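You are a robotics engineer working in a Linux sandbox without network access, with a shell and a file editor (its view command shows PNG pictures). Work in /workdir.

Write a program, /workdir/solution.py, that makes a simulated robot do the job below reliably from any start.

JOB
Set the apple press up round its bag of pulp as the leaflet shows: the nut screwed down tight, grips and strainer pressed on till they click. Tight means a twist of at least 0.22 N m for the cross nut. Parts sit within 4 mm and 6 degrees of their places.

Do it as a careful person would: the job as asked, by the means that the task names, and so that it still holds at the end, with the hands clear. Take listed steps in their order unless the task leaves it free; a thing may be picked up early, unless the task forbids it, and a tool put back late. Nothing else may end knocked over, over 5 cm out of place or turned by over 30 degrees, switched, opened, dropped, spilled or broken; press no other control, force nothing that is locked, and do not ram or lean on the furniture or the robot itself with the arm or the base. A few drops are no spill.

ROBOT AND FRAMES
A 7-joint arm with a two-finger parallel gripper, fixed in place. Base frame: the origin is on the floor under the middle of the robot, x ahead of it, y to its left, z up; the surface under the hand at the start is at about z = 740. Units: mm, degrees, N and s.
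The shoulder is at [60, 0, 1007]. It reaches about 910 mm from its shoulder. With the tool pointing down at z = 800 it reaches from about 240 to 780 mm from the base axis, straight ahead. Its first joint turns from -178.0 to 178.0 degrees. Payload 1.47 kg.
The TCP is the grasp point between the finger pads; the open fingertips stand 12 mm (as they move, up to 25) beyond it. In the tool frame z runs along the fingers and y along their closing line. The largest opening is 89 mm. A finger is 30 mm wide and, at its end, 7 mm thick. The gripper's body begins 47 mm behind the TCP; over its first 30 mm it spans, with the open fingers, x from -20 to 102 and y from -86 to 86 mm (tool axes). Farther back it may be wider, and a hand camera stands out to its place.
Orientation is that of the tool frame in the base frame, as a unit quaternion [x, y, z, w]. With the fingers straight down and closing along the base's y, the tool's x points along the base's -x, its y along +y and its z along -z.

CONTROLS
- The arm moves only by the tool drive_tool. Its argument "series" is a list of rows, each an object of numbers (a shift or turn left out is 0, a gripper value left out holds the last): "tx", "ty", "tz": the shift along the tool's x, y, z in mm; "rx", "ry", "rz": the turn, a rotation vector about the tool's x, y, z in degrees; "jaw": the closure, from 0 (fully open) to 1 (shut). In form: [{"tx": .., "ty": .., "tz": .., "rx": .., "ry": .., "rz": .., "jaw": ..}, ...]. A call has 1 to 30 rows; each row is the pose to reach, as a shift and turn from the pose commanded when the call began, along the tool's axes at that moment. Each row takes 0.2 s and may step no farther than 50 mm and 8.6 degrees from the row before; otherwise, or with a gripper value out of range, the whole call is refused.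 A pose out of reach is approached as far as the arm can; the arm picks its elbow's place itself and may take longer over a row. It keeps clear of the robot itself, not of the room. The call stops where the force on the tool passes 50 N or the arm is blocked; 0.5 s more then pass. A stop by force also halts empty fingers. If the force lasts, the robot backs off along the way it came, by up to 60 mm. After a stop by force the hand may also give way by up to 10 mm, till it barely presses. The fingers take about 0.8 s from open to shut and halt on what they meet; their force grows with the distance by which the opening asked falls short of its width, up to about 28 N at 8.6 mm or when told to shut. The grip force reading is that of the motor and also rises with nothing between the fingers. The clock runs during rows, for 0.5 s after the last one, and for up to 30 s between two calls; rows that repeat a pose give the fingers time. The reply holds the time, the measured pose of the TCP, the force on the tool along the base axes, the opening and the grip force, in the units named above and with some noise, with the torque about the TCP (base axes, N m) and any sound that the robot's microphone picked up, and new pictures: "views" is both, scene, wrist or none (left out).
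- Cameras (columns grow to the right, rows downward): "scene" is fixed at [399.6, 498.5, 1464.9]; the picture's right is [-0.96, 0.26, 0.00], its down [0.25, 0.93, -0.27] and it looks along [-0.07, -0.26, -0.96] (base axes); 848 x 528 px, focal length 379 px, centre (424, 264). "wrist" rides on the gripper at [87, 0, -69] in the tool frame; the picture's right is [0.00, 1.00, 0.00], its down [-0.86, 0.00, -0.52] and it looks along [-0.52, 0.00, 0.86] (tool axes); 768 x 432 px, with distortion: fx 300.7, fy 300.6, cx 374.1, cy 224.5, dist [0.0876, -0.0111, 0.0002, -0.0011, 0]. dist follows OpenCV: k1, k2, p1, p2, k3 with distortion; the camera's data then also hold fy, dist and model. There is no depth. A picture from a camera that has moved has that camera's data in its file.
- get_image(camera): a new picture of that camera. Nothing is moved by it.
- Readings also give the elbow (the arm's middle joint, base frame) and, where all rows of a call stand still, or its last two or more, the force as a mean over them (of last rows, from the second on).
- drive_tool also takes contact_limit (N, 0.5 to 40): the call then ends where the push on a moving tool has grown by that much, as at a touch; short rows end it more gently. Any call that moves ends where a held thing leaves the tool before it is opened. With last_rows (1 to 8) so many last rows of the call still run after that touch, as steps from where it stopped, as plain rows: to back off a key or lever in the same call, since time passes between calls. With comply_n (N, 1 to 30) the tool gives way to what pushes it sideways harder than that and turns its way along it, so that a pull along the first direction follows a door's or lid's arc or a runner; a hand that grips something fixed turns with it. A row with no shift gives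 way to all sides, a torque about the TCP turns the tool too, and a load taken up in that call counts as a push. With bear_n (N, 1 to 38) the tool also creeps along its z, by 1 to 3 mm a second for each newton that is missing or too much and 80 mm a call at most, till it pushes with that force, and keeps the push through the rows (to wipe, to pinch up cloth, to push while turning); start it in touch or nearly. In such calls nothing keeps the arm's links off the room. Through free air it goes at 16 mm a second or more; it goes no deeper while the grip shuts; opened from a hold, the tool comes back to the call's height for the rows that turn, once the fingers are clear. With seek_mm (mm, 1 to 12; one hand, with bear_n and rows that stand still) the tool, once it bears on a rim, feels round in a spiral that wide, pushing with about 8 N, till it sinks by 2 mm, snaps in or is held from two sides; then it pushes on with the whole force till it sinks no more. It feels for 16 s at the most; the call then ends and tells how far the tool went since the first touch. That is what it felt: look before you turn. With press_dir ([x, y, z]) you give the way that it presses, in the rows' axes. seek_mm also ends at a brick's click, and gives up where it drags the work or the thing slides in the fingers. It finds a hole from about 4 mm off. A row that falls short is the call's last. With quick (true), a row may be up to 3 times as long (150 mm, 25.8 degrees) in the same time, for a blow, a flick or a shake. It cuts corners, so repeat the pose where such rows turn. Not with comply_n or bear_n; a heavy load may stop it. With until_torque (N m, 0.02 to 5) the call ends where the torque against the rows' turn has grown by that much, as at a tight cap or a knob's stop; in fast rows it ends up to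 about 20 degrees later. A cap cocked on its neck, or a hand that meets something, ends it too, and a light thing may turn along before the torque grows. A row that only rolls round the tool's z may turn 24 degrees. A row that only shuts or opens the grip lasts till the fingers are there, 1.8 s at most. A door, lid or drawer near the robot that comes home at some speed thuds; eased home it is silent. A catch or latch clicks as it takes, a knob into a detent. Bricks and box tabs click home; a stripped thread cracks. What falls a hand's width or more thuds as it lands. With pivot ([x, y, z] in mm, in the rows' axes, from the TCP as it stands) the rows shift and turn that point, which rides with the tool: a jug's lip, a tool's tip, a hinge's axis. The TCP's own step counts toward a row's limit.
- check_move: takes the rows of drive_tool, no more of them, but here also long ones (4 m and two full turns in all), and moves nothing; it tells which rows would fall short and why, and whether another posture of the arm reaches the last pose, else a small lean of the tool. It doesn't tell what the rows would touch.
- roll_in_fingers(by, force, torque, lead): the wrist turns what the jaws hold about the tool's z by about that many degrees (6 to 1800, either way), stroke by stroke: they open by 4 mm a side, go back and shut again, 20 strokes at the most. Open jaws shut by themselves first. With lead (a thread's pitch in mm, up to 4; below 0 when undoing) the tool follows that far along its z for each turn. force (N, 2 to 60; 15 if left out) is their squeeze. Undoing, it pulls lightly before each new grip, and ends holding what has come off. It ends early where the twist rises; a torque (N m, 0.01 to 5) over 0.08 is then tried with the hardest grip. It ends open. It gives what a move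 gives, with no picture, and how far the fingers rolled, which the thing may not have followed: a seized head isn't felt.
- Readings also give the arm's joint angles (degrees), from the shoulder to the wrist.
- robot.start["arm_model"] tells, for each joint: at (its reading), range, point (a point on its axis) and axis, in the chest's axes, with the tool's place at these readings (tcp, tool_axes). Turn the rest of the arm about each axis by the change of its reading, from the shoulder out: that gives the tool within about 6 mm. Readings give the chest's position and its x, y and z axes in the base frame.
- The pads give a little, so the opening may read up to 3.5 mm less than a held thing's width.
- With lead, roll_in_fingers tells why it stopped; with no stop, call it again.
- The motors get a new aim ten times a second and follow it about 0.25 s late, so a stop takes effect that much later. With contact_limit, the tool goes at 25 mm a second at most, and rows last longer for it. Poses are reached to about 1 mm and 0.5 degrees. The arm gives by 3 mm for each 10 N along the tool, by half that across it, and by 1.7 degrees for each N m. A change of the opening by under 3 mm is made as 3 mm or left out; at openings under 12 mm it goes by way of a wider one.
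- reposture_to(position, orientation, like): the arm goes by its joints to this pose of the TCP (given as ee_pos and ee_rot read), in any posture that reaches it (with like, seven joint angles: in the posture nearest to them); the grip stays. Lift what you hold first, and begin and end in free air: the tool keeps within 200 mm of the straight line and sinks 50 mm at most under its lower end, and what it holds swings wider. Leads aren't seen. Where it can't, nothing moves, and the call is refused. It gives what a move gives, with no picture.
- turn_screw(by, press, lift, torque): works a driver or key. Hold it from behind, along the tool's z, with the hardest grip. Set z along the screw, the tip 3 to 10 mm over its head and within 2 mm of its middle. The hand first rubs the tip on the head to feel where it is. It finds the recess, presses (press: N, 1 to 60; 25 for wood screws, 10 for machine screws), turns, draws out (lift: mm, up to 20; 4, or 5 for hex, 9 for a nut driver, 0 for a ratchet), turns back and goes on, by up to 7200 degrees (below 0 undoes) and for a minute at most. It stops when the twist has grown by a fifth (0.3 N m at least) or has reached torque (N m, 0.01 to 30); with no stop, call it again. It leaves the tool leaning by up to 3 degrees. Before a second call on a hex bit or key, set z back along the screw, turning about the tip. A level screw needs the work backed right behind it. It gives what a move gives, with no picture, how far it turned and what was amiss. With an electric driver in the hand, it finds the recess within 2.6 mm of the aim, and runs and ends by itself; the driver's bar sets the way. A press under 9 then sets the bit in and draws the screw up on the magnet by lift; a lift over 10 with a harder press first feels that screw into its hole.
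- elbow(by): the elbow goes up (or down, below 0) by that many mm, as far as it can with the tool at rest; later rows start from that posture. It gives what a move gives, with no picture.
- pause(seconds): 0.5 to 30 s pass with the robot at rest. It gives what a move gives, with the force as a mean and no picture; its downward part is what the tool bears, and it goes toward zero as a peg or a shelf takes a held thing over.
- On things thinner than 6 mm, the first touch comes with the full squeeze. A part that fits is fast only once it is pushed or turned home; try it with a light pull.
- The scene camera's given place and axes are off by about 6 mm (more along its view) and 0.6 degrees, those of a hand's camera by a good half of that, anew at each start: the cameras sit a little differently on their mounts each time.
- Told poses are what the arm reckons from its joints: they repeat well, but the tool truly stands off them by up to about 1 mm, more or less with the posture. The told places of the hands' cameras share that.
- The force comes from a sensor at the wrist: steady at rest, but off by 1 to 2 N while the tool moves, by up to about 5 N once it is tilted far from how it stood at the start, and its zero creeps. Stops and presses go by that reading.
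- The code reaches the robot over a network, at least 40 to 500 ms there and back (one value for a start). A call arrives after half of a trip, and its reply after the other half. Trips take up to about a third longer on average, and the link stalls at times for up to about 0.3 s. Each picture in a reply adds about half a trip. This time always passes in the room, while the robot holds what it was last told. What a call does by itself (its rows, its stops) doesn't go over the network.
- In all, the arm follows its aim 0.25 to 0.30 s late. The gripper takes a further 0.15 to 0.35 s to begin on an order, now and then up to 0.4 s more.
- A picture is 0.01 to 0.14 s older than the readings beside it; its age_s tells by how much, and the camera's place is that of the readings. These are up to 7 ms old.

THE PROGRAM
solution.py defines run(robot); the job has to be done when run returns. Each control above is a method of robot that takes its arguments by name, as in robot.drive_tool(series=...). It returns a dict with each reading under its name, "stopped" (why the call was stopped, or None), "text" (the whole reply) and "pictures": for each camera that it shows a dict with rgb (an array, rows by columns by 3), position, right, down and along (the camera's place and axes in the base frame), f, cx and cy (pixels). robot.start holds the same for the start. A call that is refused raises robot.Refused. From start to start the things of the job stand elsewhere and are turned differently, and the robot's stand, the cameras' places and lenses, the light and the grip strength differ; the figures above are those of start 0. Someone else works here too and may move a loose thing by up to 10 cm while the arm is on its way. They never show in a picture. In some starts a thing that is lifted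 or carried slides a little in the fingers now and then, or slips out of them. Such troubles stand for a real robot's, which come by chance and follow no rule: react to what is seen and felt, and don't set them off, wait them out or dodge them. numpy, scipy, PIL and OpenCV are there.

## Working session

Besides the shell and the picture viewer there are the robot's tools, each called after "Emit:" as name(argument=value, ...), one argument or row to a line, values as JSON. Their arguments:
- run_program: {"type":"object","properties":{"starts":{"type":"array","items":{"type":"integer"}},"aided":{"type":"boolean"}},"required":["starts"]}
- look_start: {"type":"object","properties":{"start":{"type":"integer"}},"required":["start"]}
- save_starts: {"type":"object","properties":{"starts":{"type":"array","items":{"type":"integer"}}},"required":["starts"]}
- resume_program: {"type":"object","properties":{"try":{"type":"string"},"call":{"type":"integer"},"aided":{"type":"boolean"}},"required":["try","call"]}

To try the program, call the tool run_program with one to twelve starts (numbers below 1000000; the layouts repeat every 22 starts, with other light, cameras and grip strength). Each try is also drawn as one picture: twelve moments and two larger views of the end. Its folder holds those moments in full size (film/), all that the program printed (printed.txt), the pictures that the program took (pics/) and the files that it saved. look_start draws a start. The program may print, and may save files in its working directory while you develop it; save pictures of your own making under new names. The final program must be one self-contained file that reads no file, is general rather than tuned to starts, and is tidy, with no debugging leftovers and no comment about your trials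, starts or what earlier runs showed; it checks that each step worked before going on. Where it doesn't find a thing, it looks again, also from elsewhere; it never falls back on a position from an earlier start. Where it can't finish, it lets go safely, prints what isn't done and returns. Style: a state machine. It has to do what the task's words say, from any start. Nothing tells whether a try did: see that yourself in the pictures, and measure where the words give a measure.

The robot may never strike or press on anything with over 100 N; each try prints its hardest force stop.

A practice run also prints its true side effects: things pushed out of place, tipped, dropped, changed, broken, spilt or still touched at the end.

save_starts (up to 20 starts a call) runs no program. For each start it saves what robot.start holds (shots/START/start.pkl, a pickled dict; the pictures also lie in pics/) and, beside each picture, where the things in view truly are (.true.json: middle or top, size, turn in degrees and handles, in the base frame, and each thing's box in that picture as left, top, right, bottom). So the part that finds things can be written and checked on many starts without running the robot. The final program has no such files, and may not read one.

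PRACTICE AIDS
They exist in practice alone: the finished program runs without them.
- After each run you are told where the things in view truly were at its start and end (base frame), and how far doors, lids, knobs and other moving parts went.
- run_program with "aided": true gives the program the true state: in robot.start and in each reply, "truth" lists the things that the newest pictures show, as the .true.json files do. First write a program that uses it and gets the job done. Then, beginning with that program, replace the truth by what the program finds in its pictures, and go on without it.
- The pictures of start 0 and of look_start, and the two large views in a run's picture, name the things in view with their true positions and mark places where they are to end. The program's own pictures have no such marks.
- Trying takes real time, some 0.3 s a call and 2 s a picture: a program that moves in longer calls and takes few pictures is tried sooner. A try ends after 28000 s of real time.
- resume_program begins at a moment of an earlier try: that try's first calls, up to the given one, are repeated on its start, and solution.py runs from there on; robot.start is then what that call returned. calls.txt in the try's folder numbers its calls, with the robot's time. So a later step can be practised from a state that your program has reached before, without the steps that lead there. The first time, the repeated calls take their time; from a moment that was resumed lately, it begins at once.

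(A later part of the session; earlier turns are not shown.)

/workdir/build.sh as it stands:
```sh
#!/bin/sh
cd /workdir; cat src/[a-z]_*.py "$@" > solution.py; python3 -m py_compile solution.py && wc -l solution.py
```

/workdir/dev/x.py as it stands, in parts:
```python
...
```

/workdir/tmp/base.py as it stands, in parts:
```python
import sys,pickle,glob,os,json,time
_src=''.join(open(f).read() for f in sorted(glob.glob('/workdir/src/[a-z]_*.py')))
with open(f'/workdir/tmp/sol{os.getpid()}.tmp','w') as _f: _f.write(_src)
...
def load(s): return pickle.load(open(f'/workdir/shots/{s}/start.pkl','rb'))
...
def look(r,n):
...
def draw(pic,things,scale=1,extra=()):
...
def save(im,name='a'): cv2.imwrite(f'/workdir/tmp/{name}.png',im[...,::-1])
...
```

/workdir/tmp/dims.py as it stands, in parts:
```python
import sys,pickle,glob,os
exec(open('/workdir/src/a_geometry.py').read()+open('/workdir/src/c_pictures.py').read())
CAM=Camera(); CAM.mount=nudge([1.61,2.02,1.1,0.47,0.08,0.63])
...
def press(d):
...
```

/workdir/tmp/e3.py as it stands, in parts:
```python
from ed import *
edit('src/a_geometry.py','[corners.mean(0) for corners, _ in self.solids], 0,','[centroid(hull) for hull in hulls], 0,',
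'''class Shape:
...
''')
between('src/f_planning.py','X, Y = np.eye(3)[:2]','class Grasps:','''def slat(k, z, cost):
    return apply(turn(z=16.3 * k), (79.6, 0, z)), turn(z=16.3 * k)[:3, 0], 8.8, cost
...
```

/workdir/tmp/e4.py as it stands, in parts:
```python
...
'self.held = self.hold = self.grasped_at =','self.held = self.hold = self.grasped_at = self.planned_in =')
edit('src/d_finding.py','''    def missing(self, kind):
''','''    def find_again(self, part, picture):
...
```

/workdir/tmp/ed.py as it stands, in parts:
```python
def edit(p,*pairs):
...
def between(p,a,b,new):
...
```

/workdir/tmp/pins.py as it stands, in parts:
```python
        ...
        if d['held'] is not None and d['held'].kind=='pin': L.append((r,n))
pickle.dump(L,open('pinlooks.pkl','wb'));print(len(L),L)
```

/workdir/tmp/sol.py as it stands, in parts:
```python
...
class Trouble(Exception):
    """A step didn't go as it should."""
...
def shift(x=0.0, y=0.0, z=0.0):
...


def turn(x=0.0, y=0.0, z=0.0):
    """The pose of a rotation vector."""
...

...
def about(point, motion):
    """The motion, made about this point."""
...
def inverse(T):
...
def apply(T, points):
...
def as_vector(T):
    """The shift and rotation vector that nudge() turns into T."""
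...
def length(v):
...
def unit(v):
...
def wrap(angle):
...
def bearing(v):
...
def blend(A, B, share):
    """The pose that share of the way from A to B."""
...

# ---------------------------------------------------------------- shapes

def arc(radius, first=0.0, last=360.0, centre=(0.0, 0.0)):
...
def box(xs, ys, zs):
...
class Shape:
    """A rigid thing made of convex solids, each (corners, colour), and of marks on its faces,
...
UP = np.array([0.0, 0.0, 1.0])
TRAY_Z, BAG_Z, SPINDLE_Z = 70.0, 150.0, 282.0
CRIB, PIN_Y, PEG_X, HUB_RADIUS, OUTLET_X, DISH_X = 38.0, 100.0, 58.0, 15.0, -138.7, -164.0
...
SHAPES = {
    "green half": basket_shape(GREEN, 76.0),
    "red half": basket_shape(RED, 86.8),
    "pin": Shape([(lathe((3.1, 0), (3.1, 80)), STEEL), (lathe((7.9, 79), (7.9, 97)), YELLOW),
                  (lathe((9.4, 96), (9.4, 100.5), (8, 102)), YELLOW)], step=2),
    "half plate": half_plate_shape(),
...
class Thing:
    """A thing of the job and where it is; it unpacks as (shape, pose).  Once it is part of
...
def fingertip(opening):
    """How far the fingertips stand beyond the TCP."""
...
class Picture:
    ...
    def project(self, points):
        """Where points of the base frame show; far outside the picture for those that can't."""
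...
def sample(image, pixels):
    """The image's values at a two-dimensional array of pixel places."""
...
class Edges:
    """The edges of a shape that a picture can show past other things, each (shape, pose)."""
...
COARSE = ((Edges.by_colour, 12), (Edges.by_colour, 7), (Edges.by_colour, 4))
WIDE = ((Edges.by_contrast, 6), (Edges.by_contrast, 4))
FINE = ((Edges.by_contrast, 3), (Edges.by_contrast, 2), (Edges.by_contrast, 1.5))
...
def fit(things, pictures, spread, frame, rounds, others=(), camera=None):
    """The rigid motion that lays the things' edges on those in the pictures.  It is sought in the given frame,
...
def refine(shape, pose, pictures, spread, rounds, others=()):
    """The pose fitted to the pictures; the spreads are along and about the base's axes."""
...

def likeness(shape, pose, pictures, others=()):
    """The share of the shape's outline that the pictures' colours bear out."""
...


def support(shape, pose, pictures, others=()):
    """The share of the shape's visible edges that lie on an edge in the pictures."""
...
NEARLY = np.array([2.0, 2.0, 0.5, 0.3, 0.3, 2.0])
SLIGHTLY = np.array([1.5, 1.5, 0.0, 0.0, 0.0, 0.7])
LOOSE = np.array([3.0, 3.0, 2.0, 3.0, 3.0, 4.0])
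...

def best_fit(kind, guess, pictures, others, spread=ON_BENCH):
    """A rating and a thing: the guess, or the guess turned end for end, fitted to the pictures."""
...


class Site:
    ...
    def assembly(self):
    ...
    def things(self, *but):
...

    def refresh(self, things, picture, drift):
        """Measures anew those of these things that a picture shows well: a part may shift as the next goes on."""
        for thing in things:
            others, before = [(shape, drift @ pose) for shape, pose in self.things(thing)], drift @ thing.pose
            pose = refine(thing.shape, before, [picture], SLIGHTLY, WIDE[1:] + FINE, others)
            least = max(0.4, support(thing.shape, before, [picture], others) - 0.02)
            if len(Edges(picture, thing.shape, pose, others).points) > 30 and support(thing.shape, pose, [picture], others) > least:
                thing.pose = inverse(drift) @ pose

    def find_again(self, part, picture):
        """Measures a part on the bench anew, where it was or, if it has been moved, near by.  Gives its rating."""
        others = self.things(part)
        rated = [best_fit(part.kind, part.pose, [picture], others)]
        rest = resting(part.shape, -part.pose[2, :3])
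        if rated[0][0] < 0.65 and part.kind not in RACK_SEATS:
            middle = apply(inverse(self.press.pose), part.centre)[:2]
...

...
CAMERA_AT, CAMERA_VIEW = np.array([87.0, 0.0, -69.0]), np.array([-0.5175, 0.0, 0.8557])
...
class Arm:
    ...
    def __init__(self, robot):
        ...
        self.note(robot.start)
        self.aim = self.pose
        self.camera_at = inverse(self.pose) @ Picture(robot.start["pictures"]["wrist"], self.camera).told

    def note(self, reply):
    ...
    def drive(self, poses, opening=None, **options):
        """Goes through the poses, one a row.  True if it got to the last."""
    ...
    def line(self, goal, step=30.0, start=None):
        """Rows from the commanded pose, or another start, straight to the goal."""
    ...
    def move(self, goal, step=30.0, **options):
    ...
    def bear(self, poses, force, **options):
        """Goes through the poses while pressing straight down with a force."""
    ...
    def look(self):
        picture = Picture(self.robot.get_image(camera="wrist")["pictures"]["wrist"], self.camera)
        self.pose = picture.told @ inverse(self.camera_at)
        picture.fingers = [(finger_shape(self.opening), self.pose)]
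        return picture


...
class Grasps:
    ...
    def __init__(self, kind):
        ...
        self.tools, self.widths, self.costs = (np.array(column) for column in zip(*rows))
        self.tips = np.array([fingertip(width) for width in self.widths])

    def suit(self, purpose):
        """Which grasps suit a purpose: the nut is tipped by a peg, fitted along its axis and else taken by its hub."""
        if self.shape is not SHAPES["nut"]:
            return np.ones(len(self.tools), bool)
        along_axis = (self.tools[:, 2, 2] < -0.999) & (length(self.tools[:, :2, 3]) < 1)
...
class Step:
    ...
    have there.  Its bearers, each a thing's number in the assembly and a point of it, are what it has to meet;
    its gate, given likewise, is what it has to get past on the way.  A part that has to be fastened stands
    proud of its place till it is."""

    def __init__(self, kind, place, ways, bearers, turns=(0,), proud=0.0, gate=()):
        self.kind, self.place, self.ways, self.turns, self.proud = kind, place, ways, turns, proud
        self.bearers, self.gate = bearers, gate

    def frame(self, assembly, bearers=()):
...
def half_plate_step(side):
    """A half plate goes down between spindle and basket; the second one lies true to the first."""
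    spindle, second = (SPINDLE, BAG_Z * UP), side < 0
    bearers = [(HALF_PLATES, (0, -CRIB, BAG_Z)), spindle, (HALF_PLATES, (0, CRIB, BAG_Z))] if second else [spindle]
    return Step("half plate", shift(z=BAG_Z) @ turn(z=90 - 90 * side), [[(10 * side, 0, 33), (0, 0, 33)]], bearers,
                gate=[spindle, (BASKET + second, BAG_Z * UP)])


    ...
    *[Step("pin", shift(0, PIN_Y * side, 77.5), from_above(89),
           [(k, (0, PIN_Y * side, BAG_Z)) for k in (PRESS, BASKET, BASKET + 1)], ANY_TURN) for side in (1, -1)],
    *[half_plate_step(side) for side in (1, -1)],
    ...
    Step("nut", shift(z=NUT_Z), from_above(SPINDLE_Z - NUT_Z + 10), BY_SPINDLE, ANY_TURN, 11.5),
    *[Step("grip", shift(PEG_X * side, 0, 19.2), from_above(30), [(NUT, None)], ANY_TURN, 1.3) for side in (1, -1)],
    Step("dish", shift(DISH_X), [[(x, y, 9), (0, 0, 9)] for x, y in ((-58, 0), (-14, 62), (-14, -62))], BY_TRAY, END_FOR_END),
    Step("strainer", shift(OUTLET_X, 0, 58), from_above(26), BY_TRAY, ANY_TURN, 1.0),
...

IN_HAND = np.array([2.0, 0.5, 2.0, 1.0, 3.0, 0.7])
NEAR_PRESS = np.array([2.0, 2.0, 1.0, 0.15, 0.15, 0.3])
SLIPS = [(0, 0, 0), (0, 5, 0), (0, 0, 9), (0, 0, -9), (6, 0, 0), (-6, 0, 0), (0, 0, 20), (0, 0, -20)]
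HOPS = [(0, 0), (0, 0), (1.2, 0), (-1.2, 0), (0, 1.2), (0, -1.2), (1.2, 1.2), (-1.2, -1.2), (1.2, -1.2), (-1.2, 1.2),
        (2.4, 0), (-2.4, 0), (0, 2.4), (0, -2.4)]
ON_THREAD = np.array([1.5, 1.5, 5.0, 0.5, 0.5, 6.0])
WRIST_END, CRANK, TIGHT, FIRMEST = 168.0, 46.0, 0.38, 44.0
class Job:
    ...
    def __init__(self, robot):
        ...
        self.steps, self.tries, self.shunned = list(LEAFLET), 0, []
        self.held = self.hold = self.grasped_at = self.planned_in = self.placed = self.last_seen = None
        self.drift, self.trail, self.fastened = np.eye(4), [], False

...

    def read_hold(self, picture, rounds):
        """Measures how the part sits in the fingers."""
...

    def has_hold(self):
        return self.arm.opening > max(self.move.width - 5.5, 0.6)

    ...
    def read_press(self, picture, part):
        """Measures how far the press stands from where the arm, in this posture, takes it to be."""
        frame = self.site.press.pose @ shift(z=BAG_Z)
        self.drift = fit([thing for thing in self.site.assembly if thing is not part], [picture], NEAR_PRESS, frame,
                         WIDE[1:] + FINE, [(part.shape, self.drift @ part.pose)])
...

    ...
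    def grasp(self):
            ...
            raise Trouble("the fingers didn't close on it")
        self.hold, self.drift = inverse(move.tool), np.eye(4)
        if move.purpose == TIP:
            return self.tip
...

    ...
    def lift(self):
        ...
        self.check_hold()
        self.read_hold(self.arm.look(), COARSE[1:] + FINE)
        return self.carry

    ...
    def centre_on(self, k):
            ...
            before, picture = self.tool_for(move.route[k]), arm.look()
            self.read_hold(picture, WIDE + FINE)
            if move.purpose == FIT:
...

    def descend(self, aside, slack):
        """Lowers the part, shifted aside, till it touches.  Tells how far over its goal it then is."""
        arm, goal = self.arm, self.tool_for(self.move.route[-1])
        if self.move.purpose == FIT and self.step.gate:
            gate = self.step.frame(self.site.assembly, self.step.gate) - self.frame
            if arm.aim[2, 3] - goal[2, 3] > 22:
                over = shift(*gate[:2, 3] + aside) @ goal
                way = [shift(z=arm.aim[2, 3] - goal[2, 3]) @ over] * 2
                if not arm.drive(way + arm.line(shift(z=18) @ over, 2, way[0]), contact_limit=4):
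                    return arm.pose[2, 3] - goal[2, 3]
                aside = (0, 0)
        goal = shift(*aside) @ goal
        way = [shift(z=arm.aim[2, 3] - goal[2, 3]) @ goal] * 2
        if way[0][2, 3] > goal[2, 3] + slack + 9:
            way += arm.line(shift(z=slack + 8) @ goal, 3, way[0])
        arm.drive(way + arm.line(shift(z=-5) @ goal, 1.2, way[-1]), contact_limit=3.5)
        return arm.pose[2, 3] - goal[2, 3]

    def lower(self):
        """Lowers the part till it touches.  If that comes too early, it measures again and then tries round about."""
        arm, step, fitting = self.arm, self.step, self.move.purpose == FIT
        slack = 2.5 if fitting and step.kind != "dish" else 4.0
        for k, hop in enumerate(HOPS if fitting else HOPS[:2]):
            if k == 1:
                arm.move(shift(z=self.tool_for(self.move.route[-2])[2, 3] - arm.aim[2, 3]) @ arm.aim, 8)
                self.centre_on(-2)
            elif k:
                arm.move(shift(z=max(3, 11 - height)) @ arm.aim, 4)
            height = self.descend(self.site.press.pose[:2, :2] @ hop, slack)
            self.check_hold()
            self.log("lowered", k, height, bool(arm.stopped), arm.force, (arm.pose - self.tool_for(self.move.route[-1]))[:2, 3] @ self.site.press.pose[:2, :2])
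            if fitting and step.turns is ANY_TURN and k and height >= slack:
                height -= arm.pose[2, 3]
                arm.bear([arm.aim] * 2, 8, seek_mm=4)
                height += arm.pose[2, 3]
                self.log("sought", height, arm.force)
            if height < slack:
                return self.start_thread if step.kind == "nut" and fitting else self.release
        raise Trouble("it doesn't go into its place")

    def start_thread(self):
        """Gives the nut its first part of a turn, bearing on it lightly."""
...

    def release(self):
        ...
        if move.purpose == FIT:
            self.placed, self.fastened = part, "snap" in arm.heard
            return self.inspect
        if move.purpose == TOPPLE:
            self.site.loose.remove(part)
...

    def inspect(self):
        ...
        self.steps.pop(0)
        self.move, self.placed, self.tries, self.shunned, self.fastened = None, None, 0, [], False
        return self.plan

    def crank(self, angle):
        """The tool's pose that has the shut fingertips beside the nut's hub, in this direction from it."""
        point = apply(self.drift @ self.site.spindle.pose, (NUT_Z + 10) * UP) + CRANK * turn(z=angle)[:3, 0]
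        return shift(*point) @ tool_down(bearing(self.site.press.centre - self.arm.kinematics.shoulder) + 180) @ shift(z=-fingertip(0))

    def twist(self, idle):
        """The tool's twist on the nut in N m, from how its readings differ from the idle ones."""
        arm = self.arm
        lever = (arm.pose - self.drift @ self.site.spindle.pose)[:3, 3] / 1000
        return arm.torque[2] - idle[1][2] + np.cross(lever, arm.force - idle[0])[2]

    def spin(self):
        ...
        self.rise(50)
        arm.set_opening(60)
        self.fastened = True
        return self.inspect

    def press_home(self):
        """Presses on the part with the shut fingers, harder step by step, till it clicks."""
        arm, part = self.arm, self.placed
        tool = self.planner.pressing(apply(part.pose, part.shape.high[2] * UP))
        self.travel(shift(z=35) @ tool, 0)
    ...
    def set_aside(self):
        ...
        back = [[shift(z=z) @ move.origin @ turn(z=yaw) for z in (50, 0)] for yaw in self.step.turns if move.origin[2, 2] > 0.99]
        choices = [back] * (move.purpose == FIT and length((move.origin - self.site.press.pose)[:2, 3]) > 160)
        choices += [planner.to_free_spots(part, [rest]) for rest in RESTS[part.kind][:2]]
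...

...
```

```bash
cd /workdir/tmp; cat > t.py <<'EOF'
from base import *
L=pickle.load(open('pinlooks.pkl','rb'))
def scan(shape, pose, motions, picture, others=()):
    edges = Edges(picture, shape, pose, others)
    pixels = picture.project(np.array([apply(motion @ pose, edges.points) for motion in motions]))
    smooth=cv2.GaussianBlur(picture.rgb,(0,0),0.6)
    contrast = length(sample(smooth, pixels + 1.2 * edges.normals) - sample(smooth, pixels - 1.2 * edges.normals))
    return np.sqrt(np.minimum(contrast / 30, 1)).mean(1)
ims=[];a,b=int(sys.argv[1]),int(sys.argv[2])
for r,n in L[a:b]:
    t=time.time()
    d=look(r,n);pic=d['pic'];tool=d['tool'];sh=SHAPES['pin'];pose=tool@inverse(d['move'].tool)
    if r=='023_start54' and n>150: pose=tool@inverse(look(r,149)['move'].tool)
    pads=tool@shift(z=fingertip(18.8)-8)
    head=Shape(sh.solids[1:],step=2)
    best=None
    for s in (0,4,8):
        g=shift(z=-s)@pose
        p=fit([(head,g)],[pic],[2,.5,2,.3,.3,.3],pads,WIDE+FINE)@g
        sc=support(head,p,[pic])
        if best is None or sc>best[0]+.03: best=(sc,p,s)
    p=best[1]
    # tilt about the head
    piv=p@shift(z=98);ax=tool[:3,1];az=p[:3,2];F=shift(*piv[:3,3]);F[:3,:3]=np.c_[np.cross(ax,az),ax,az]
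    grid=np.array([(x,y) for x in np.arange(-8,8.1,.4) for y in np.arange(-10,10.1,.5)])
    M=[F@turn(x,y)@inverse(F) for x,y in grid]
    sc=scan(sh,p,M,pic)-((grid/[5,5])**2).sum(1)*0.01
    k=sc.argmax();p=M[k]@p
    p2=fit([(sh,p)],[pic],[1,.5,1,1,1.5,.3],pads,FINE[1:])@p
    print(r,n,best[2],round(best[0],2),grid[k],round(sc[k],2),apply(inverse(p),p2[:3,3]),round(support(sh,p2,[pic]),2),round(time.time()-t,2))
    c=pic.project(apply(pose,(0,0,55))).round().astype(int)
    im=draw(pic,[(sh,p2)],2)
    im=np.pad(im,((300,300),(300,300),(0,0)))[c[1]*2+300-170:c[1]*2+300+170,c[0]*2+300-75:c[0]*2+300+75].copy()
    cv2.putText(im,f'{r[9:]}:{n}',(2,14),0,.5,(0,255,255),1);ims.append(im)
while len(ims)%10: ims.append(ims[0]*0)
save(np.vstack([np.hstack(ims[k:k+10]) for k in range(0,len(ims),10)]))
EOF
python3 t.py 55 85
```

```text
018_start9 174 0 0.48 [-0.8  0.5] 0.93 [ 0.07 -0.34  0.04] 0.78 0.25
023_start44 97 0 0.65 [-0.4  0. ] 0.95 [ 0.32 -0.47 -0.04] 0.85 0.23
023_start44 101 0 0.64 [0. 0.] 0.95 [-0.07  0.16 -0.02] 0.73 0.23
023_start44 121 0 0.69 [0.4 0.5] 0.94 [-0.4  -0.58  0.06] 0.84 0.24
023_start44 125 0 0.61 [0.4 2. ] 0.95 [-0.3  -0.44  0.03] 0.77 0.24
023_start44 131 0 0.65 [0.4 0.5] 0.95 [-0.53 -0.74  0.03] 0.85 0.24
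023_start44 155 0 0.54 [-0.8 -1.5] 0.88 [-0.05  0.38  0.04] 0.72 0.23
023_start44 159 8 0.34 [-1.2 -5.5] 0.84 [0.48 0.42 0.02] 0.7 0.24
023_start49 103 0 0.56 [2.4 0.5] 0.91 [ 0.19 -0.24  0.14] 0.83 0.24
023_start49 107 0 0.63 [-1.6  2. ] 0.91 [0.16 0.43 0.05] 0.62 0.23
023_start49 113 0 0.61 [-1.6  3. ] 0.93 [0.65 0.62 0.08] 0.65 0.23
023_start49 132 0 0.49 [2.8 0.5] 0.87 [0.32 0.02 0.13] 0.79 0.22
023_start49 136 4 0.48 [5.6 0.5] 0.91 [ 0.38 -0.6   0.11] 0.77 0.24
023_start49 140 0 0.41 [5.6 2. ] 0.84 [ 0.43 -0.08 -0.06] 0.64 0.23
023_start49 146 4 0.43 [6.4 0.5] 0.91 [-0.61 -0.1   0.12] 0.74 0.22
023_start51 98 0 0.71 [0.4 0.5] 0.89 [-0.41 -0.41  0.04] 0.8 0.22
023_start51 102 0 0.51 [4.  0.5] 0.92 [ 0.25 -0.18 -0.02] 0.74 0.22
023_start51 104 4 0.49 [3.6 0. ] 0.94 [ 0.08 -0.17 -0.07] 0.66 0.24
023_start51 108 4 0.54 [ 4.4 -0.5] 0.94 [-0.33 -0.23  0.13] 0.77 0.22
023_start51 110 4 0.54 [ 3.6 -0.5] 0.94 [ 0.1  -1.08 -0.02] 0.7 0.24
023_start51 154 8 0.28 [ 0.8 -0.5] 0.83 [0.63 0.27 0.1 ] 0.61 0.22
023_start51 158 0 0.35 [0.8 0.5] 0.87 [ 0.73 -0.2   0.08] 0.58 0.23
023_start51 178 0 0.74 [0.4 1. ] 0.9 [-0.64 -0.67  0.07] 0.8 0.24
023_start51 182 0 0.73 [0.4 1. ] 0.97 [-0.58 -0.49  0.  ] 0.83 0.23
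023_start51 188 0 0.72 [0.4 2. ] 0.94 [-0.94 -0.93 -0.03] 0.75 0.23
023_start54 108 0 0.65 [1.2 0.5] 0.88 [-0.37 -0.25  0.07] 0.71 0.23
023_start54 112 0 0.67 [1.2 0. ] 0.97 [ 0.68 -0.04  0.1 ] 0.83 0.24
023_start54 149 0 0.59 [3.2 2.5] 0.98 [-1.16  0.46 -0.02] 0.76 0.25
023_start54 153 0 0.56 [2.8 2. ] 0.98 [-0.03 -0.1   0.07] 0.83 0.36
023_start54 159 4 0.54 [3.2 6. ] 0.9 [1.65 0.24 0.14] 0.71 0.34
```

View /workdir/tmp/a.png

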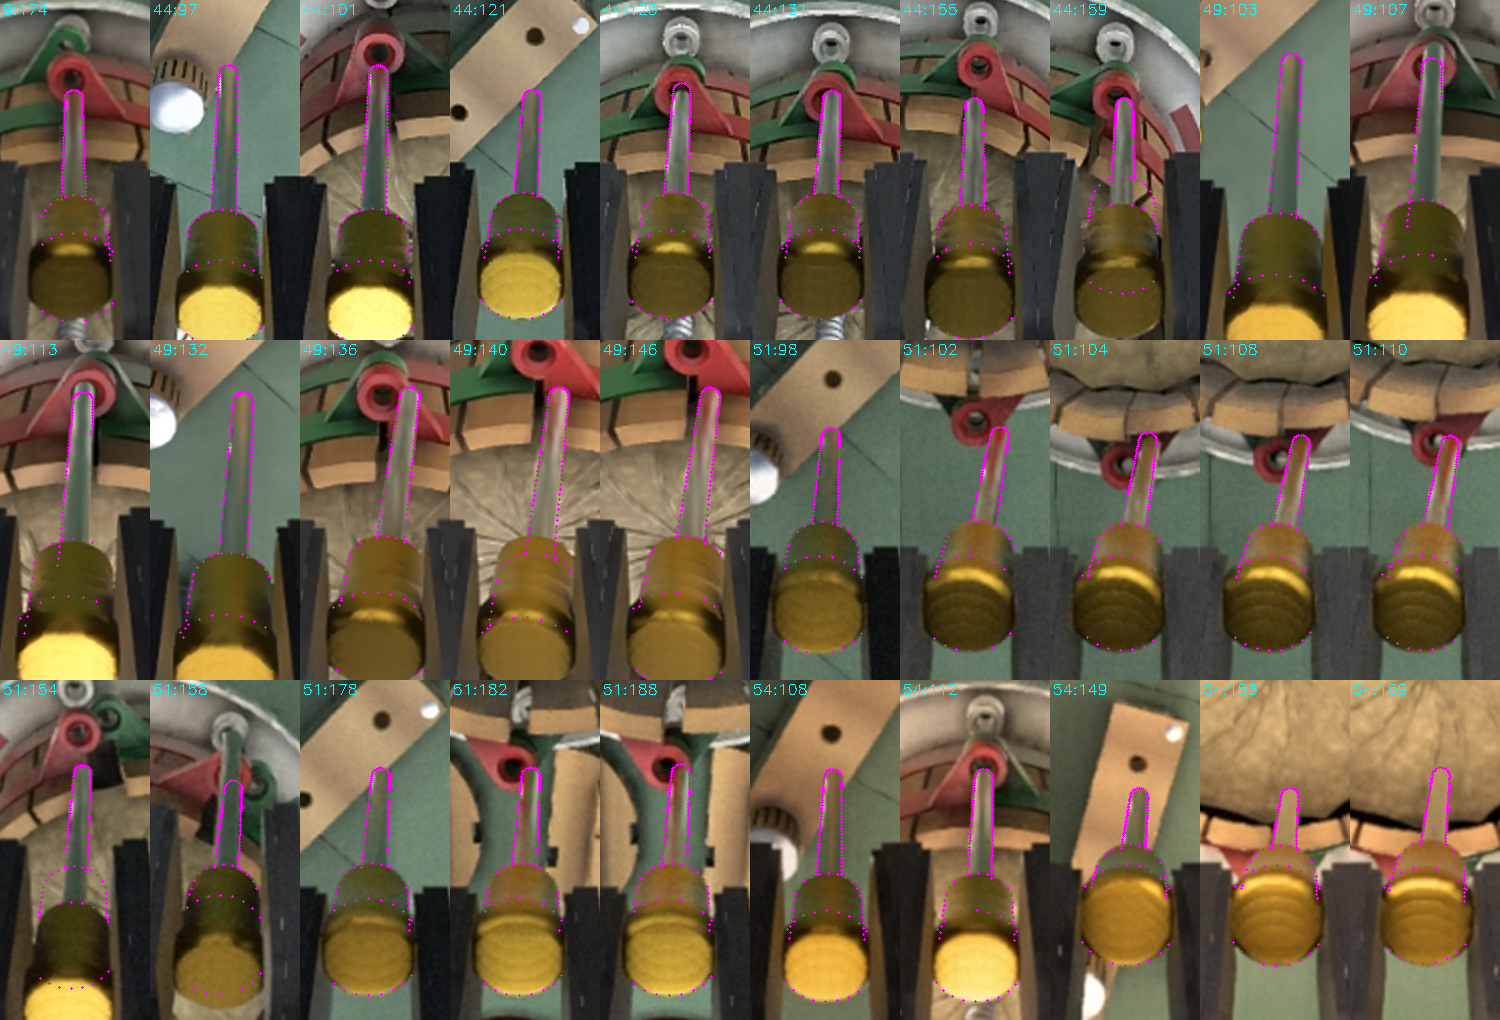

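```bash
cd /workdir/tmp; cat ed.py; cat > e.py <<'EOF'
from ed import *
G,C,D,A,P,S,J=['/workdir/src/'+n+'.py' for n in('a_geometry','c_pictures','d_finding','e_arm','f_planning','g_steps','h_job')]
edit(G,'''# ---------------------------------------------------------------- shapes
''','''def nearest_on(way, point):
    """The pose on a way through poses that comes nearest to a point."""
    poses = []
    for A, B in zip(way, way[1:]):
        span = (B - A)[:3, 3]
        poses.append(blend(A, B, np.clip((point - A[:3, 3]) @ span / (span @ span + 1e-9), 0, 1)))
    return min(poses, key=lambda pose: length(pose[:3, 3] - point))


# ---------------------------------------------------------------- shapes
''')
edit(A,'''                self.aim = self.pose
                return False''','''                self.aim = nearest_on([self.aim, *part], self.pose[:3, 3]) if "row's line" in self.stopped else self.pose
                return False''',
'''        picture = Picture(self.robot.get_image(camera="wrist")["pictures"]["wrist"], self.camera)
        self.pose = picture.told @ inverse(self.camera_at)
''','''        """A picture of the hand camera, placed by the reading of the TCP, which the moves go by."""
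        reply = self.robot.drive_tool(series=[{"tz": 0.0}], views="wrist")
        self.note(reply)
        picture = Picture(reply["pictures"]["wrist"], self.camera)
        self.pose[:3, :3] = (picture.told @ inverse(self.camera_at))[:3, :3]
        picture.told = self.pose @ self.camera_at
''')
edit(C,'''def likeness(''','''def best_of(shape, pose, motions, costs, picture, others):
    """The pose after that one of many small motions which lays most of the shape's edges on contrasts, for its cost."""
    edges, poses = Edges(picture, shape, pose, others), np.array(motions) @ pose
    if not len(edges.points):
        return pose
    pixels, smooth = picture.project(np.array([apply(one, edges.points) for one in poses])), cv2.GaussianBlur(picture.rgb, (0, 0), 0.6)
    contrast = length(sample(smooth, pixels + 1.2 * edges.normals) - sample(smooth, pixels - 1.2 * edges.normals))
    return poses[(np.sqrt(np.minimum(contrast / 30, 1)).mean(1) - costs).argmax()]


def likeness(''')
between(D,'    def refresh(','    def find_again(','''    def refresh(self, things, picture, drift):
        """Measures anew those of these things that a picture shows well: a part may shift as the next goes on."""
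        for thing in [thing for thing in things if thing is not self.press]:
            others, before = [(shape, drift @ pose) for shape, pose in self.things(thing)], drift @ thing.pose
            pose, least = before, max(0.4, support(thing.shape, before, [picture], others) - 0.02)
            if thing.kind == "nut":
                angles = np.arange(-30, 30.1, 0.5)
                pose = best_of(thing.shape, pose, [about(pose[:3, 3], turn(z=a)) for a in angles], np.abs(angles) / 600, picture, others)
            pose = refine(thing.shape, pose, [picture], SLIGHTLY, WIDE[1:] + FINE, others)
            if len(Edges(picture, thing.shape, pose, others).points) > 30 and support(thing.shape, pose, [picture], others) > least:
                thing.pose = inverse(drift) @ pose
            for grip in [part for part in self.fitted if part.kind == "grip" and thing.kind == "nut"]:
                grip.pose = thing.pose @ grip.seat

''')
edit(D,'''def best_fit(''','''def in_fingers(shape, guess, pads, picture, rounds, others):
    """The pose of a held part, fitted from a guess.  A pin sways on its short head, and its shaft shows faintly."""
    pose = fit([(shape, guess)], [picture], IN_HAND, pads, rounds, others) @ guess
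    if shape is SHAPES["pin"]:
        angles = box(np.arange(-8, 8.1, 0.4), np.arange(-6, 6.1, 0.5), (0,))
        axes = np.array([np.cross(pads[:3, 1], pose[:3, 2]), pads[:3, 1], pose[:3, 2]])
        sways = [about(pose[:3, 3] + 98 * pose[:3, 2], turn(*angle @ axes)) for angle in angles]
        pose = best_of(shape, pose, sways, (angles ** 2).sum(1) / 2500, picture, others)
        pose = fit([(shape, pose)], [picture], (1, 0.5, 1, 1, 1.5, 0.3), pads, FINE[1:], others) @ pose
    return pose


def best_fit(''','''SLIGHTLY =''','''IN_HAND = np.array([2.0, 0.5, 2.0, 1.0, 2.0, 0.7])
SLIGHTLY =''')
edit(P,'''        self.tips = np.array([fingertip(width) for width in self.widths])
''','''        self.tips = np.array([fingertip(width) for width in self.widths])
        if kind == "pin":
            eyes = self.tools[:, :3, :3] @ CAMERA_AT + self.tools[:, :3, 3]
            shaft_span = np.degrees(np.arccos((unit(eyes) * unit(eyes - 80 * UP)).sum(1)))
            self.costs += 0.3 * np.maximum(13 - shaft_span, 0)
''')
edit(S,'''    its gate, given likewise, is what it has to get past on the way.  A part that has to be fastened stands
    proud of its place till it is."""

    def __init__(self, kind, place, ways, bearers, turns=(0,), proud=0.0, gate=()):
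        self.kind, self.place, self.ways, self.turns, self.proud = kind, place, ways, turns, proud
        self.bearers, self.gate = bearers, gate
''','''    its gate, given likewise, is what it has to get past on the way.  A part that has to be fastened stands
    proud of its place till it is.  From less than the slack over its goal, it can only slide home."""

    def __init__(self, kind, place, ways, bearers, turns=(0,), proud=0.0, gate=(), slack=2.5):
        self.kind, self.place, self.ways, self.turns, self.proud = kind, place, ways, turns, proud
        self.bearers, self.gate, self.slack = bearers, gate, slack
''','''    """A half plate goes down between spindle and basket; the second one lies true to the first."""
    spindle, second = (SPINDLE, BAG_Z * UP), side < 0
    bearers = [(HALF_PLATES, (0, -CRIB, BAG_Z)), spindle, (HALF_PLATES, (0, CRIB, BAG_Z))] if second else [spindle]
    return Step("half plate", shift(z=BAG_Z) @ turn(z=90 - 90 * side), [[(10 * side, 0, 33), (0, 0, 33)]], bearers,
                gate=[spindle, (BASKET + second, BAG_Z * UP)])
''','''    """A half plate goes down between the spindle and the basket's rib; the second one lies true to the first."""
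    gate = [(SPINDLE, BAG_Z * UP), (BASKET + (side < 0), (72 * side, 0, BAG_Z))]
    bearers = gate if side > 0 else [(HALF_PLATES, (0, -CRIB, BAG_Z)), gate[0], (HALF_PLATES, (0, CRIB, BAG_Z))]
    return Step("half plate", shift(z=BAG_Z) @ turn(z=90 - 90 * side), [[(10 * side, 0, 33), (0, 0, 33)]], bearers, gate=gate)
''','''(PRESS, BASKET, BASKET + 1)], ANY_TURN) for side''','''(BASKET, BASKET + 1, BASKET + 1)], ANY_TURN, slack=8) for side''',
'''[(NUT, None)], ANY_TURN, 1.3)''','''[(NUT, None)], ANY_TURN, 1.3, slack=14)''',
'''BY_TRAY, END_FOR_END),''','''BY_TRAY, END_FOR_END, slack=4),''')
edit(J,'''IN_HAND = np.array([2.0, 0.5, 2.0, 1.0, 3.0, 0.7])
''','','''SLIPS = [(0, 0, 0), (0, 5, 0), (0, 0, 9), (0, 0, -9), (6, 0, 0), (-6, 0, 0), (0, 0, 20), (0, 0, -20)]
HOPS = [(0, 0), (0, 0), (1.2, 0), (-1.2, 0), (0, 1.2), (0, -1.2), (1.2, 1.2), (-1.2, -1.2), (1.2, -1.2), (-1.2, 1.2),
        (2.4, 0), (-2.4, 0), (0, 2.4), (0, -2.4)]
''','''SLIDES, SWINGS = (4, 8, 12, -5), (9, -9, 20, -20)
HOPS = [(0, 0), (1.4, 0), (-1.4, 0), (0, 1.4), (0, -1.4), (2, 2), (-2, -2), (2, -2), (-2, 2)]
''','''self.held = self.hold = self.grasped_at = self.planned_in = self.placed = self.last_seen = None''',
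'''self.held = self.hold = self.first_hold = self.grasped_at = self.planned_in = self.placed = self.last_seen = None''',
'''self.drift, self.trail, self.fastened = np.eye(4), [], False''','''self.drift, self.trail, self.fastened, self.tight_at = np.eye(4), [], False, 0.0''',
'''        frame = self.site.press.pose @ shift(z=BAG_Z)
''','''        frame, self.site.spindle.pose = self.site.press.pose @ shift(z=BAG_Z), self.site.press.pose
''','''        self.hold, self.drift = inverse(move.tool), np.eye(4)
''','''        self.hold = self.first_hold = inverse(move.tool)
        self.drift = np.eye(4)
''','''self.read_hold(self.arm.look(), COARSE[1:] + FINE)''','''self.read_hold(self.arm.look())''','''self.read_hold(picture, WIDE + FINE)''','''self.read_hold(picture)''',
'''[back] * (move.purpose == FIT and length((move.origin - self.site.press.pose)[:2, 3]) > 160)''','''[back] if move.purpose == FIT and length((move.origin - self.site.press.pose)[:2, 3]) > 160 else []''')
between(J,'    def read_hold(','    def has_hold(','''    def read_hold(self, picture):
        """Measures how the part sits in the fingers: as it was grasped, as it was last seen, slid or swung."""
        part, tool, others = self.held, self.arm.pose, self.seen_things(self.held)
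        pads, last = tool @ shift(z=fingertip(self.move.width) - 8), tool @ self.hold
        down = -unit(UP - tool[2, 1] * tool[:3, 1])
        guesses = [(0, tool @ self.first_hold, WIDE), (0.03, last, COARSE[1:])]
        guesses += [(0.03, last, WIDE)] * (self.hold is not self.first_hold)
        guesses += [(0.05, shift(*slide * down) @ last, WIDE) for slide in SLIDES]
        guesses += [(0.08, pads @ turn(y=angle) @ inverse(pads) @ last, COARSE[1:]) for angle in SWINGS]
        rating, kk = -1, 0
        for cost, guess, rounds in guesses:
            if rating < 0.6 or cost < 0.08:
                pose = in_fingers(part.shape, guess, pads, picture, rounds + FINE, others)
                merit = support(part.shape, pose, [picture], others) - cost
                kk = cost if merit > rating else kk
                rating, part.pose = (merit, pose) if merit > rating else (rating, part.pose)
        self.log("hold", rating, kk, as_vector(inverse(pads) @ part.pose @ inverse(self.first_hold) @ inverse(tool) @ pads))
        if rating < 0.25:
            raise Trouble("it isn't seen in the fingers")
        self.hold = inverse(tool) @ part.pose

''')
between(J,'    def descend(','    def start_thread(','''    def descend(self, aside, slack):
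        """Lowers the part, shifted aside, till it touches.  Tells how far over its goal it then is."""
        arm, goal = self.arm, self.tool_for(self.move.route[-1])
        if self.move.purpose == FIT and self.step.gate:
            gate = self.step.frame(self.site.assembly, self.step.gate)
            over = shift(*aside) @ self.tool_for(gate @ inverse(self.frame) @ self.move.route[-1])
            way = [shift(z=arm.aim[2, 3] - goal[2, 3]) @ over] * 2
            if not arm.drive(way + arm.line(shift(z=18) @ over, 1.5, way[0]), contact_limit=3.5):
                return arm.pose[2, 3] - goal[2, 3]
        goal = shift(*aside) @ goal
        way = [shift(z=arm.aim[2, 3] - goal[2, 3]) @ goal] * 2
        way += arm.line(shift(z=-5) @ goal, max(1.2, (way[0][2, 3] - goal[2, 3] + 5) / 27), way[0])
        arm.drive(way, contact_limit=3.5)
        return arm.pose[2, 3] - goal[2, 3]

    def lower(self):
        """Lowers the part till it touches.  If that comes too early, it measures again and tries beside:
        the way that a bevel pushes it, else round about."""
        arm, step, fitting = self.arm, self.step, self.move.purpose == FIT
        slack, hops, aside = step.slack if fitting else 4.0, iter(HOPS), np.zeros(2)
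        for attempt in range(len(HOPS) + 1 if fitting else 2):
            if attempt:
                arm.move(shift(z=self.tool_for(self.move.route[-2])[2, 3] - arm.aim[2, 3]) @ arm.aim, 6)
                self.centre_on(-2)
            idle, height = arm.force, self.descend(aside, slack)
            self.check_hold()
            self.log("lowered", attempt, height, bool(arm.stopped), aside @ self.site.press.pose[:2, :2])
            if fitting and height >= slack:
                height -= arm.pose[2, 3]
                if attempt and step.bearers in (BY_SPINDLE, BY_TRAY) and step.turns is ANY_TURN:
                    arm.bear([arm.aim] * 2, 8, seek_mm=4)
                else:
                    arm.drive([shift(z=-2) @ arm.aim] * 3)
                height += arm.pose[2, 3]
                self.log("pushed", height, (arm.force - idle) @ self.site.press.pose[:3, :3])
            if height < slack:
                return self.start_thread if step.kind == "nut" and fitting else self.release
            push = (arm.force - idle)[:2]
            aside = aside + 0.9 * unit(push) if length(push) > 1.4 and length(aside) < 3 else self.site.press.pose[:2, :2] @ next(hops, (0, 0))
        raise Trouble("it doesn't go into its place")

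''')
edit(J,'''            self.placed, self.fastened = part, "snap" in arm.heard
''','''            self.placed, self.fastened = part, "snap" in arm.heard
            part.pose = shift(z=min(0, move.route[-1][2, 3] - part.pose[2, 3])) @ part.pose
''','''        self.move, self.placed, self.tries, self.shunned, self.fastened = None, None, 0, [], False
        return self.plan
''','''        self.move, self.placed, self.tries, self.shunned, self.fastened = None, None, 0, [], False
        if part.kind == "nut":
            self.tight_at = bearing(part.pose[:2, 0])
        if part.kind == "grip": self.log("nut back", wrap(bearing(site.assembly[NUT].pose[:2, 0]) - self.tight_at))
        if part.kind == "grip" and wrap(bearing(site.assembly[NUT].pose[:2, 0]) - self.tight_at) > 5:
            return self.spin
        return self.plan
''','''        arm = self.arm
        angle = first = bearing(self.placed.pose[:2, 0]) + 90
''','''        arm, nut = self.arm, self.placed or self.site.assembly[NUT]
        angle = first = bearing(nut.pose[:2, 0]) + 90
''','''        arm.set_opening(60)
        self.fastened = True
        return self.inspect
''','''        arm.set_opening(60)
        if self.placed:
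            self.fastened = True
            return self.inspect
        self.site.refresh([nut], arm.look(), self.drift)
        self.tight_at = bearing(nut.pose[:2, 0])
        return self.plan
''')
EOF
python3 e.py; cd ..; echo "Job.TRIES=8" > dev/x.py; ./build.sh dev/dbg.py dev/x.py
```

```text
def edit(p,*pairs):
    p='/workdir/'+p;s=open(p).read()
    for a,b in zip(pairs[::2],pairs[1::2]):
        assert s.count(a)==1,(p,a,s.count(a))
        s=s.replace(a,b)
    open(p,'w').write(s)
def between(p,a,b,new):
    p='/workdir/'+p;s=open(p).read();i=s.index(a);j=s.index(b,i+1) if b else len(s)
    open(p,'w').write(s[:i]+new+s[j:])
2102 solution.pyTraceback (most recent call last):
  File "/workdir/tmp/e.py", line 3, in <module>
    edit(G,'''# ---------------------------------------------------------------- shapes
    ~~~~^^^^^^^^^^^^^^^^^^^^^^^^^^^^^^^^^^^^^^^^^^^^^^^^^^^^^^^^^^^^^^^^^^^^^^^^^^^^^^^
    ''','''def nearest_on(way, point):
    ^^^^^^^^^^^^^^^^^^^^^^^^^^^^^^^^^^
    ...<8 lines>...
    # ---------------------------------------------------------------- shapes
    ^^^^^^^^^^^^^^^^^^^^^^^^^^^^^^^^^^^^^^^^^^^^^^^^^^^^^^^^^^^^^^^^^^^^^^^^^
    ''')
    ^^^^
  File "/workdir/tmp/ed.py", line 2, in edit
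    p='/workdir/'+p;s=open(p).read()
                      ~~~~^^^
FileNotFoundError: [Errno 2] No such file or directory: '/workdir//workdir/src/a_geometry.py'
```

```bash
cd /workdir/tmp; sed -i "s#'/workdir/src/'+n#'src/'+n#; s/'''(BASKET, BASKET + 1, BASKET + 1)\], ANY_TURN, slack=8)/'''(PRESS, BASKET, BASKET + 1, BASKET + 1)], ANY_TURN, slack=8)/" e.py; python3 e.py; cd ..; ./build.sh dev/dbg.py dev/x.py; cd tmp; cat > t.py <<'EOF'
from base import *
# offline read_hold on old looks
class FA: pass
for r,ns in (('023_start54',(629,633,639,231,303,372,149,153)),('023_start49',(75,132,136,140)),('018_start9',(218,346)),('018_start3',(41,310,696))):
  for n in ns:
    d=look(r,n);j=Job.__new__(Job);j.arm=FA();j.arm.pose=d['tool'];j.held=d['held'];j.site=d['site'];j.drift=d['drift'];j.move=d['move']
    if not hasattr(j.site,'spindle'): j.site.spindle=Thing('spindle',j.site.press.pose)
    j.hold=j.first_hold=inverse(d['move'].tool);j.log=lambda *v:print(r,n,d['held'].kind,*[np.round(x,2) if not isinstance(x,str) else x for x in v],end=' ')
    t=time.time();j.read_hold(d['pic']);print(round(time.time()-t,1))
EOF
python3 t.py
```

```text
2161 solution.py
023_start54 629 grip hold 0.85 0 [ 0.53  0.01 -0.47 -0.13 -0.26 -0.06] 0.1
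023_start54 633 grip hold 0.85 0 [ 1.01  0.1  -0.94  0.03 -0.39  0.06] 0.2
023_start54 639 grip hold 0.89 0 [ 1.02  0.1  -1.02  0.02 -0.18  0.05] 0.2
023_start54 231 half plate hold 0.78 0.03 [-1.3  -0.03  4.04 -0.23 -2.36 -0.11] 0.3
023_start54 303 block hold 0.83 0.03 [ 0.53  0.03 -0.08  0.03  0.18 -0.09] 0.2
023_start54 372 block hold 0.7 0 [ 1.36  0.03 -0.25 -0.01 -0.03 -0.01] 0.2
023_start54 149 pin hold 0.73 0.03 [ 0.14  0.04  0.13 -2.59  1.83 -0.9 ] 0.3
023_start54 153 pin hold 0.65 0 [-0.06  0.12 -0.48 -0.62  0.05 -0.5 ] 0.2
023_start49 75 red half hold 0.6 0.05 [-0.2  -0.32  7.3  -0.22 -0.19  0.06] 0.6
023_start49 132 pin hold 0.81 0 [ 1.02  0.12 -0.78 -3.05  0.47 -0.05] 0.3
023_start49 136 pin hold 0.74 0.05 [ 0.95  0.32  4.45 -6.2   0.24 -0.01] 0.4
023_start49 140 pin hold 0.74 0.05 [ 0.9   0.18  4.48 -6.24  0.23 -0.07] 0.4
018_start9 218 half plate hold 0.68 0.05 [ 1.15 -0.72  9.36  0.31 -0.48  0.16] 0.2
018_start9 346 half plate hold 0.67 0.03 [ 0.06 -0.68  4.76  0.25  3.93 -0.  ] 0.3
018_start3 41 green half hold 0.3 0.03 [ 0.22 -0.63  2.23  1.86 -0.43 -1.88] 0.5
018_start3 310 block hold 0.52 0.03 [ 0.15 -0.77  2.45  0.14  2.49 -0.06] 0.3
018_start3 696 strainer hold 0.58 0.05 [-0.92 -0.41  4.54  0.52 -0.25  0.05] 0.2
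```

```bash
cd /workdir/tmp; python3 v.py 018_start3 41 45 310
```

```text
(no output)
```

View /workdir/tmp/a.png

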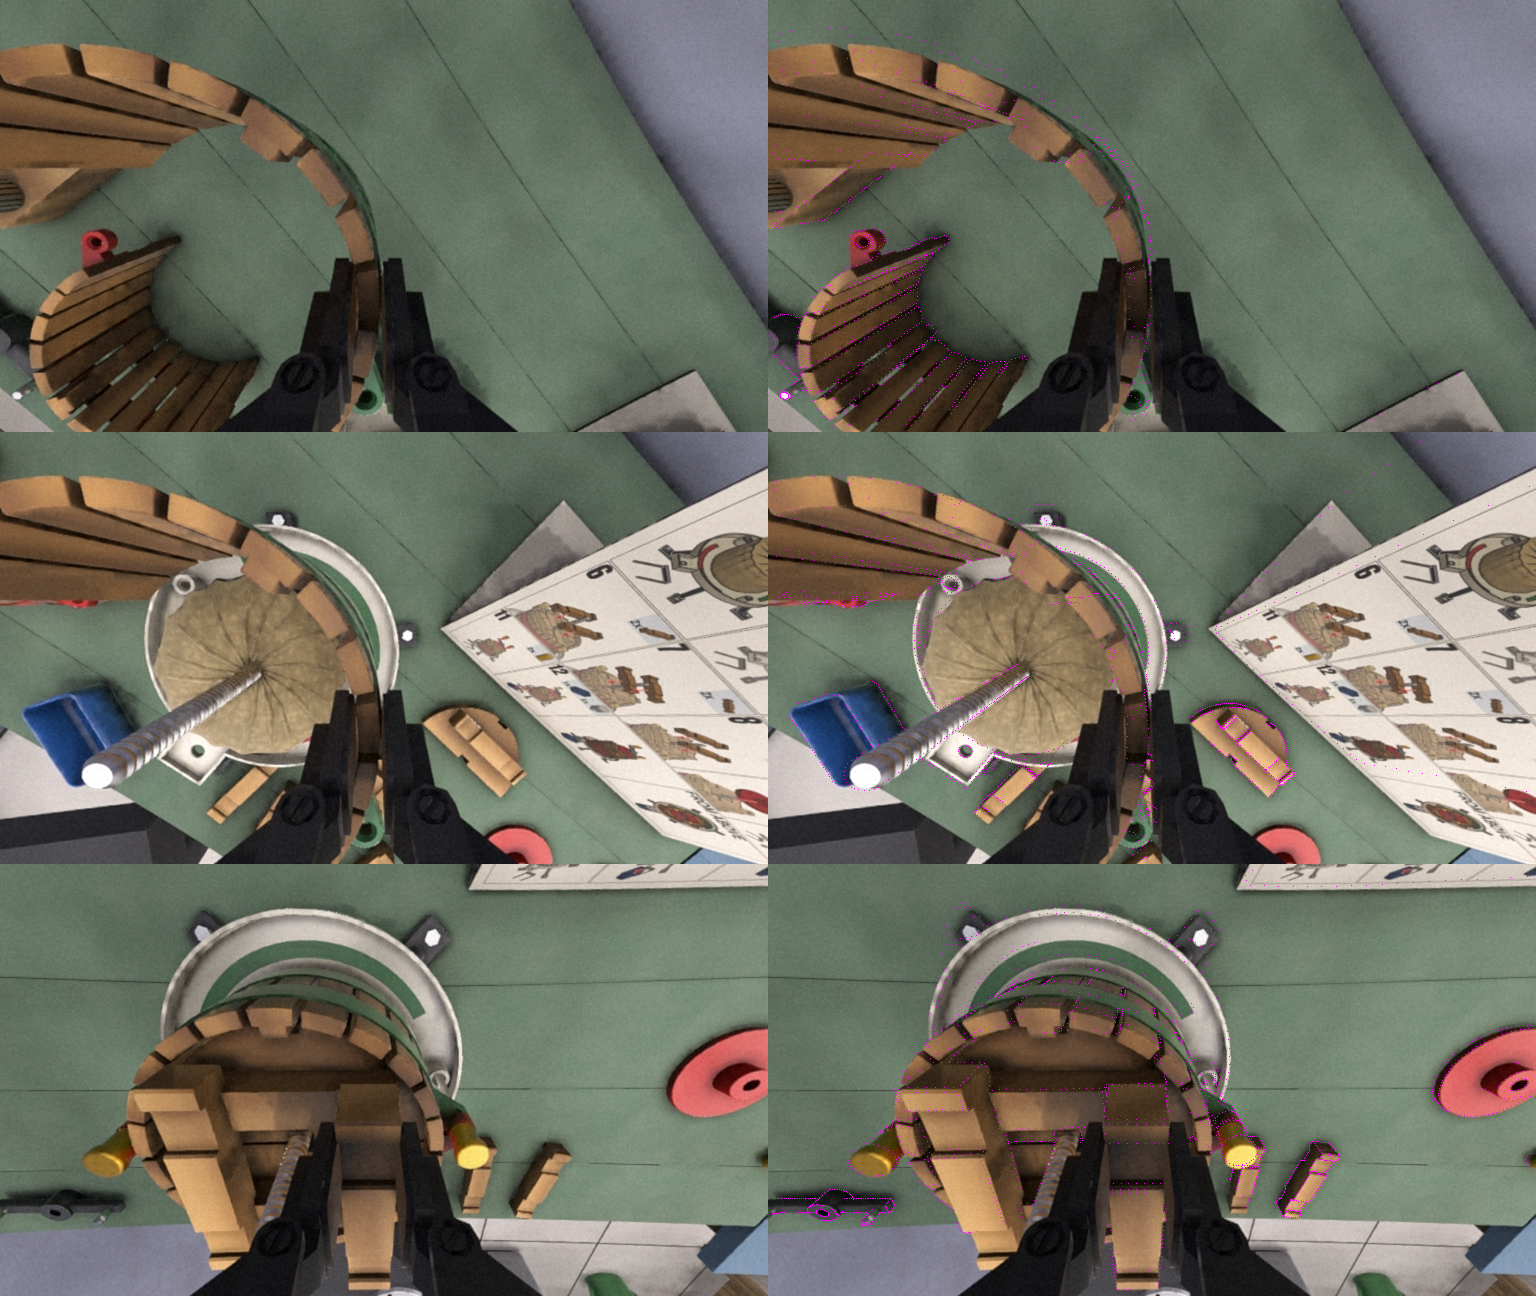

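```bash
cd /workdir/tmp; cat > e.py <<'EOF'
from ed import *
G,C,D,A,P,S,J=['src/'+n+'.py' for n in('a_geometry','c_pictures','d_finding','e_arm','f_planning','g_steps','h_job')]
edit(D,'[2.0, 0.5, 2.0, 1.0, 2.0, 0.7]','[2.0, 0.5, 2.0, 1.0, 2.0, 1.2]')
edit(J,'''SLIDES, SWINGS = (4, 8, 12, -5), (9, -9, 20, -20)''','''SLIDES = (4, 8, 12, -5)
SLIPS = [shift(x) for x in (3, -3, 6, -6)] + [turn(y=angle) for angle in (9, -9, 20, -20)]''',
'''[(0.08, pads @ turn(y=angle) @ inverse(pads) @ last, COARSE[1:]) for angle in SWINGS]''','''[(0.06, pads @ slip @ inverse(pads) @ last, COARSE[1:]) for slip in SLIPS]''',
'''rating < 0.6 or cost < 0.08''','''rating < 0.6 or cost < 0.06''')
EOF
python3 e.py; python3 t.py | tail -8; cd ..;  ./build.sh dev/dbg.py dev/x.py
```

```text
023_start49 132 pin hold 0.8 0 [ 0.95  0.11 -0.74 -3.04  0.51 -0.16] 0.3
023_start49 136 pin hold 0.73 0.05 [ 0.93  0.37  4.45 -6.15  0.25 -0.17] 0.4
023_start49 140 pin hold 0.73 0.05 [ 0.86  0.19  4.52 -6.24  0.24 -0.06] 0.4
018_start9 218 half plate hold 0.68 0.05 [ 1.16 -0.72  9.36  0.3  -0.48  0.18] 0.2
018_start9 346 half plate hold 0.67 0.03 [ 0.06 -0.68  4.76  0.25  3.93 -0.01] 0.3
018_start3 41 green half hold 0.37 0.06 [-3.63 -1.02  0.62  1.14  0.26 -0.11] 0.6
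018_start3 310 block hold 0.52 0.03 [ 0.14 -0.82  2.46  0.14  2.45 -0.1 ] 0.4
018_start3 696 strainer hold 0.58 0.05 [-0.94 -0.41  4.55  0.52 -0.28  0.15] 0.2
2162 solution.py
```

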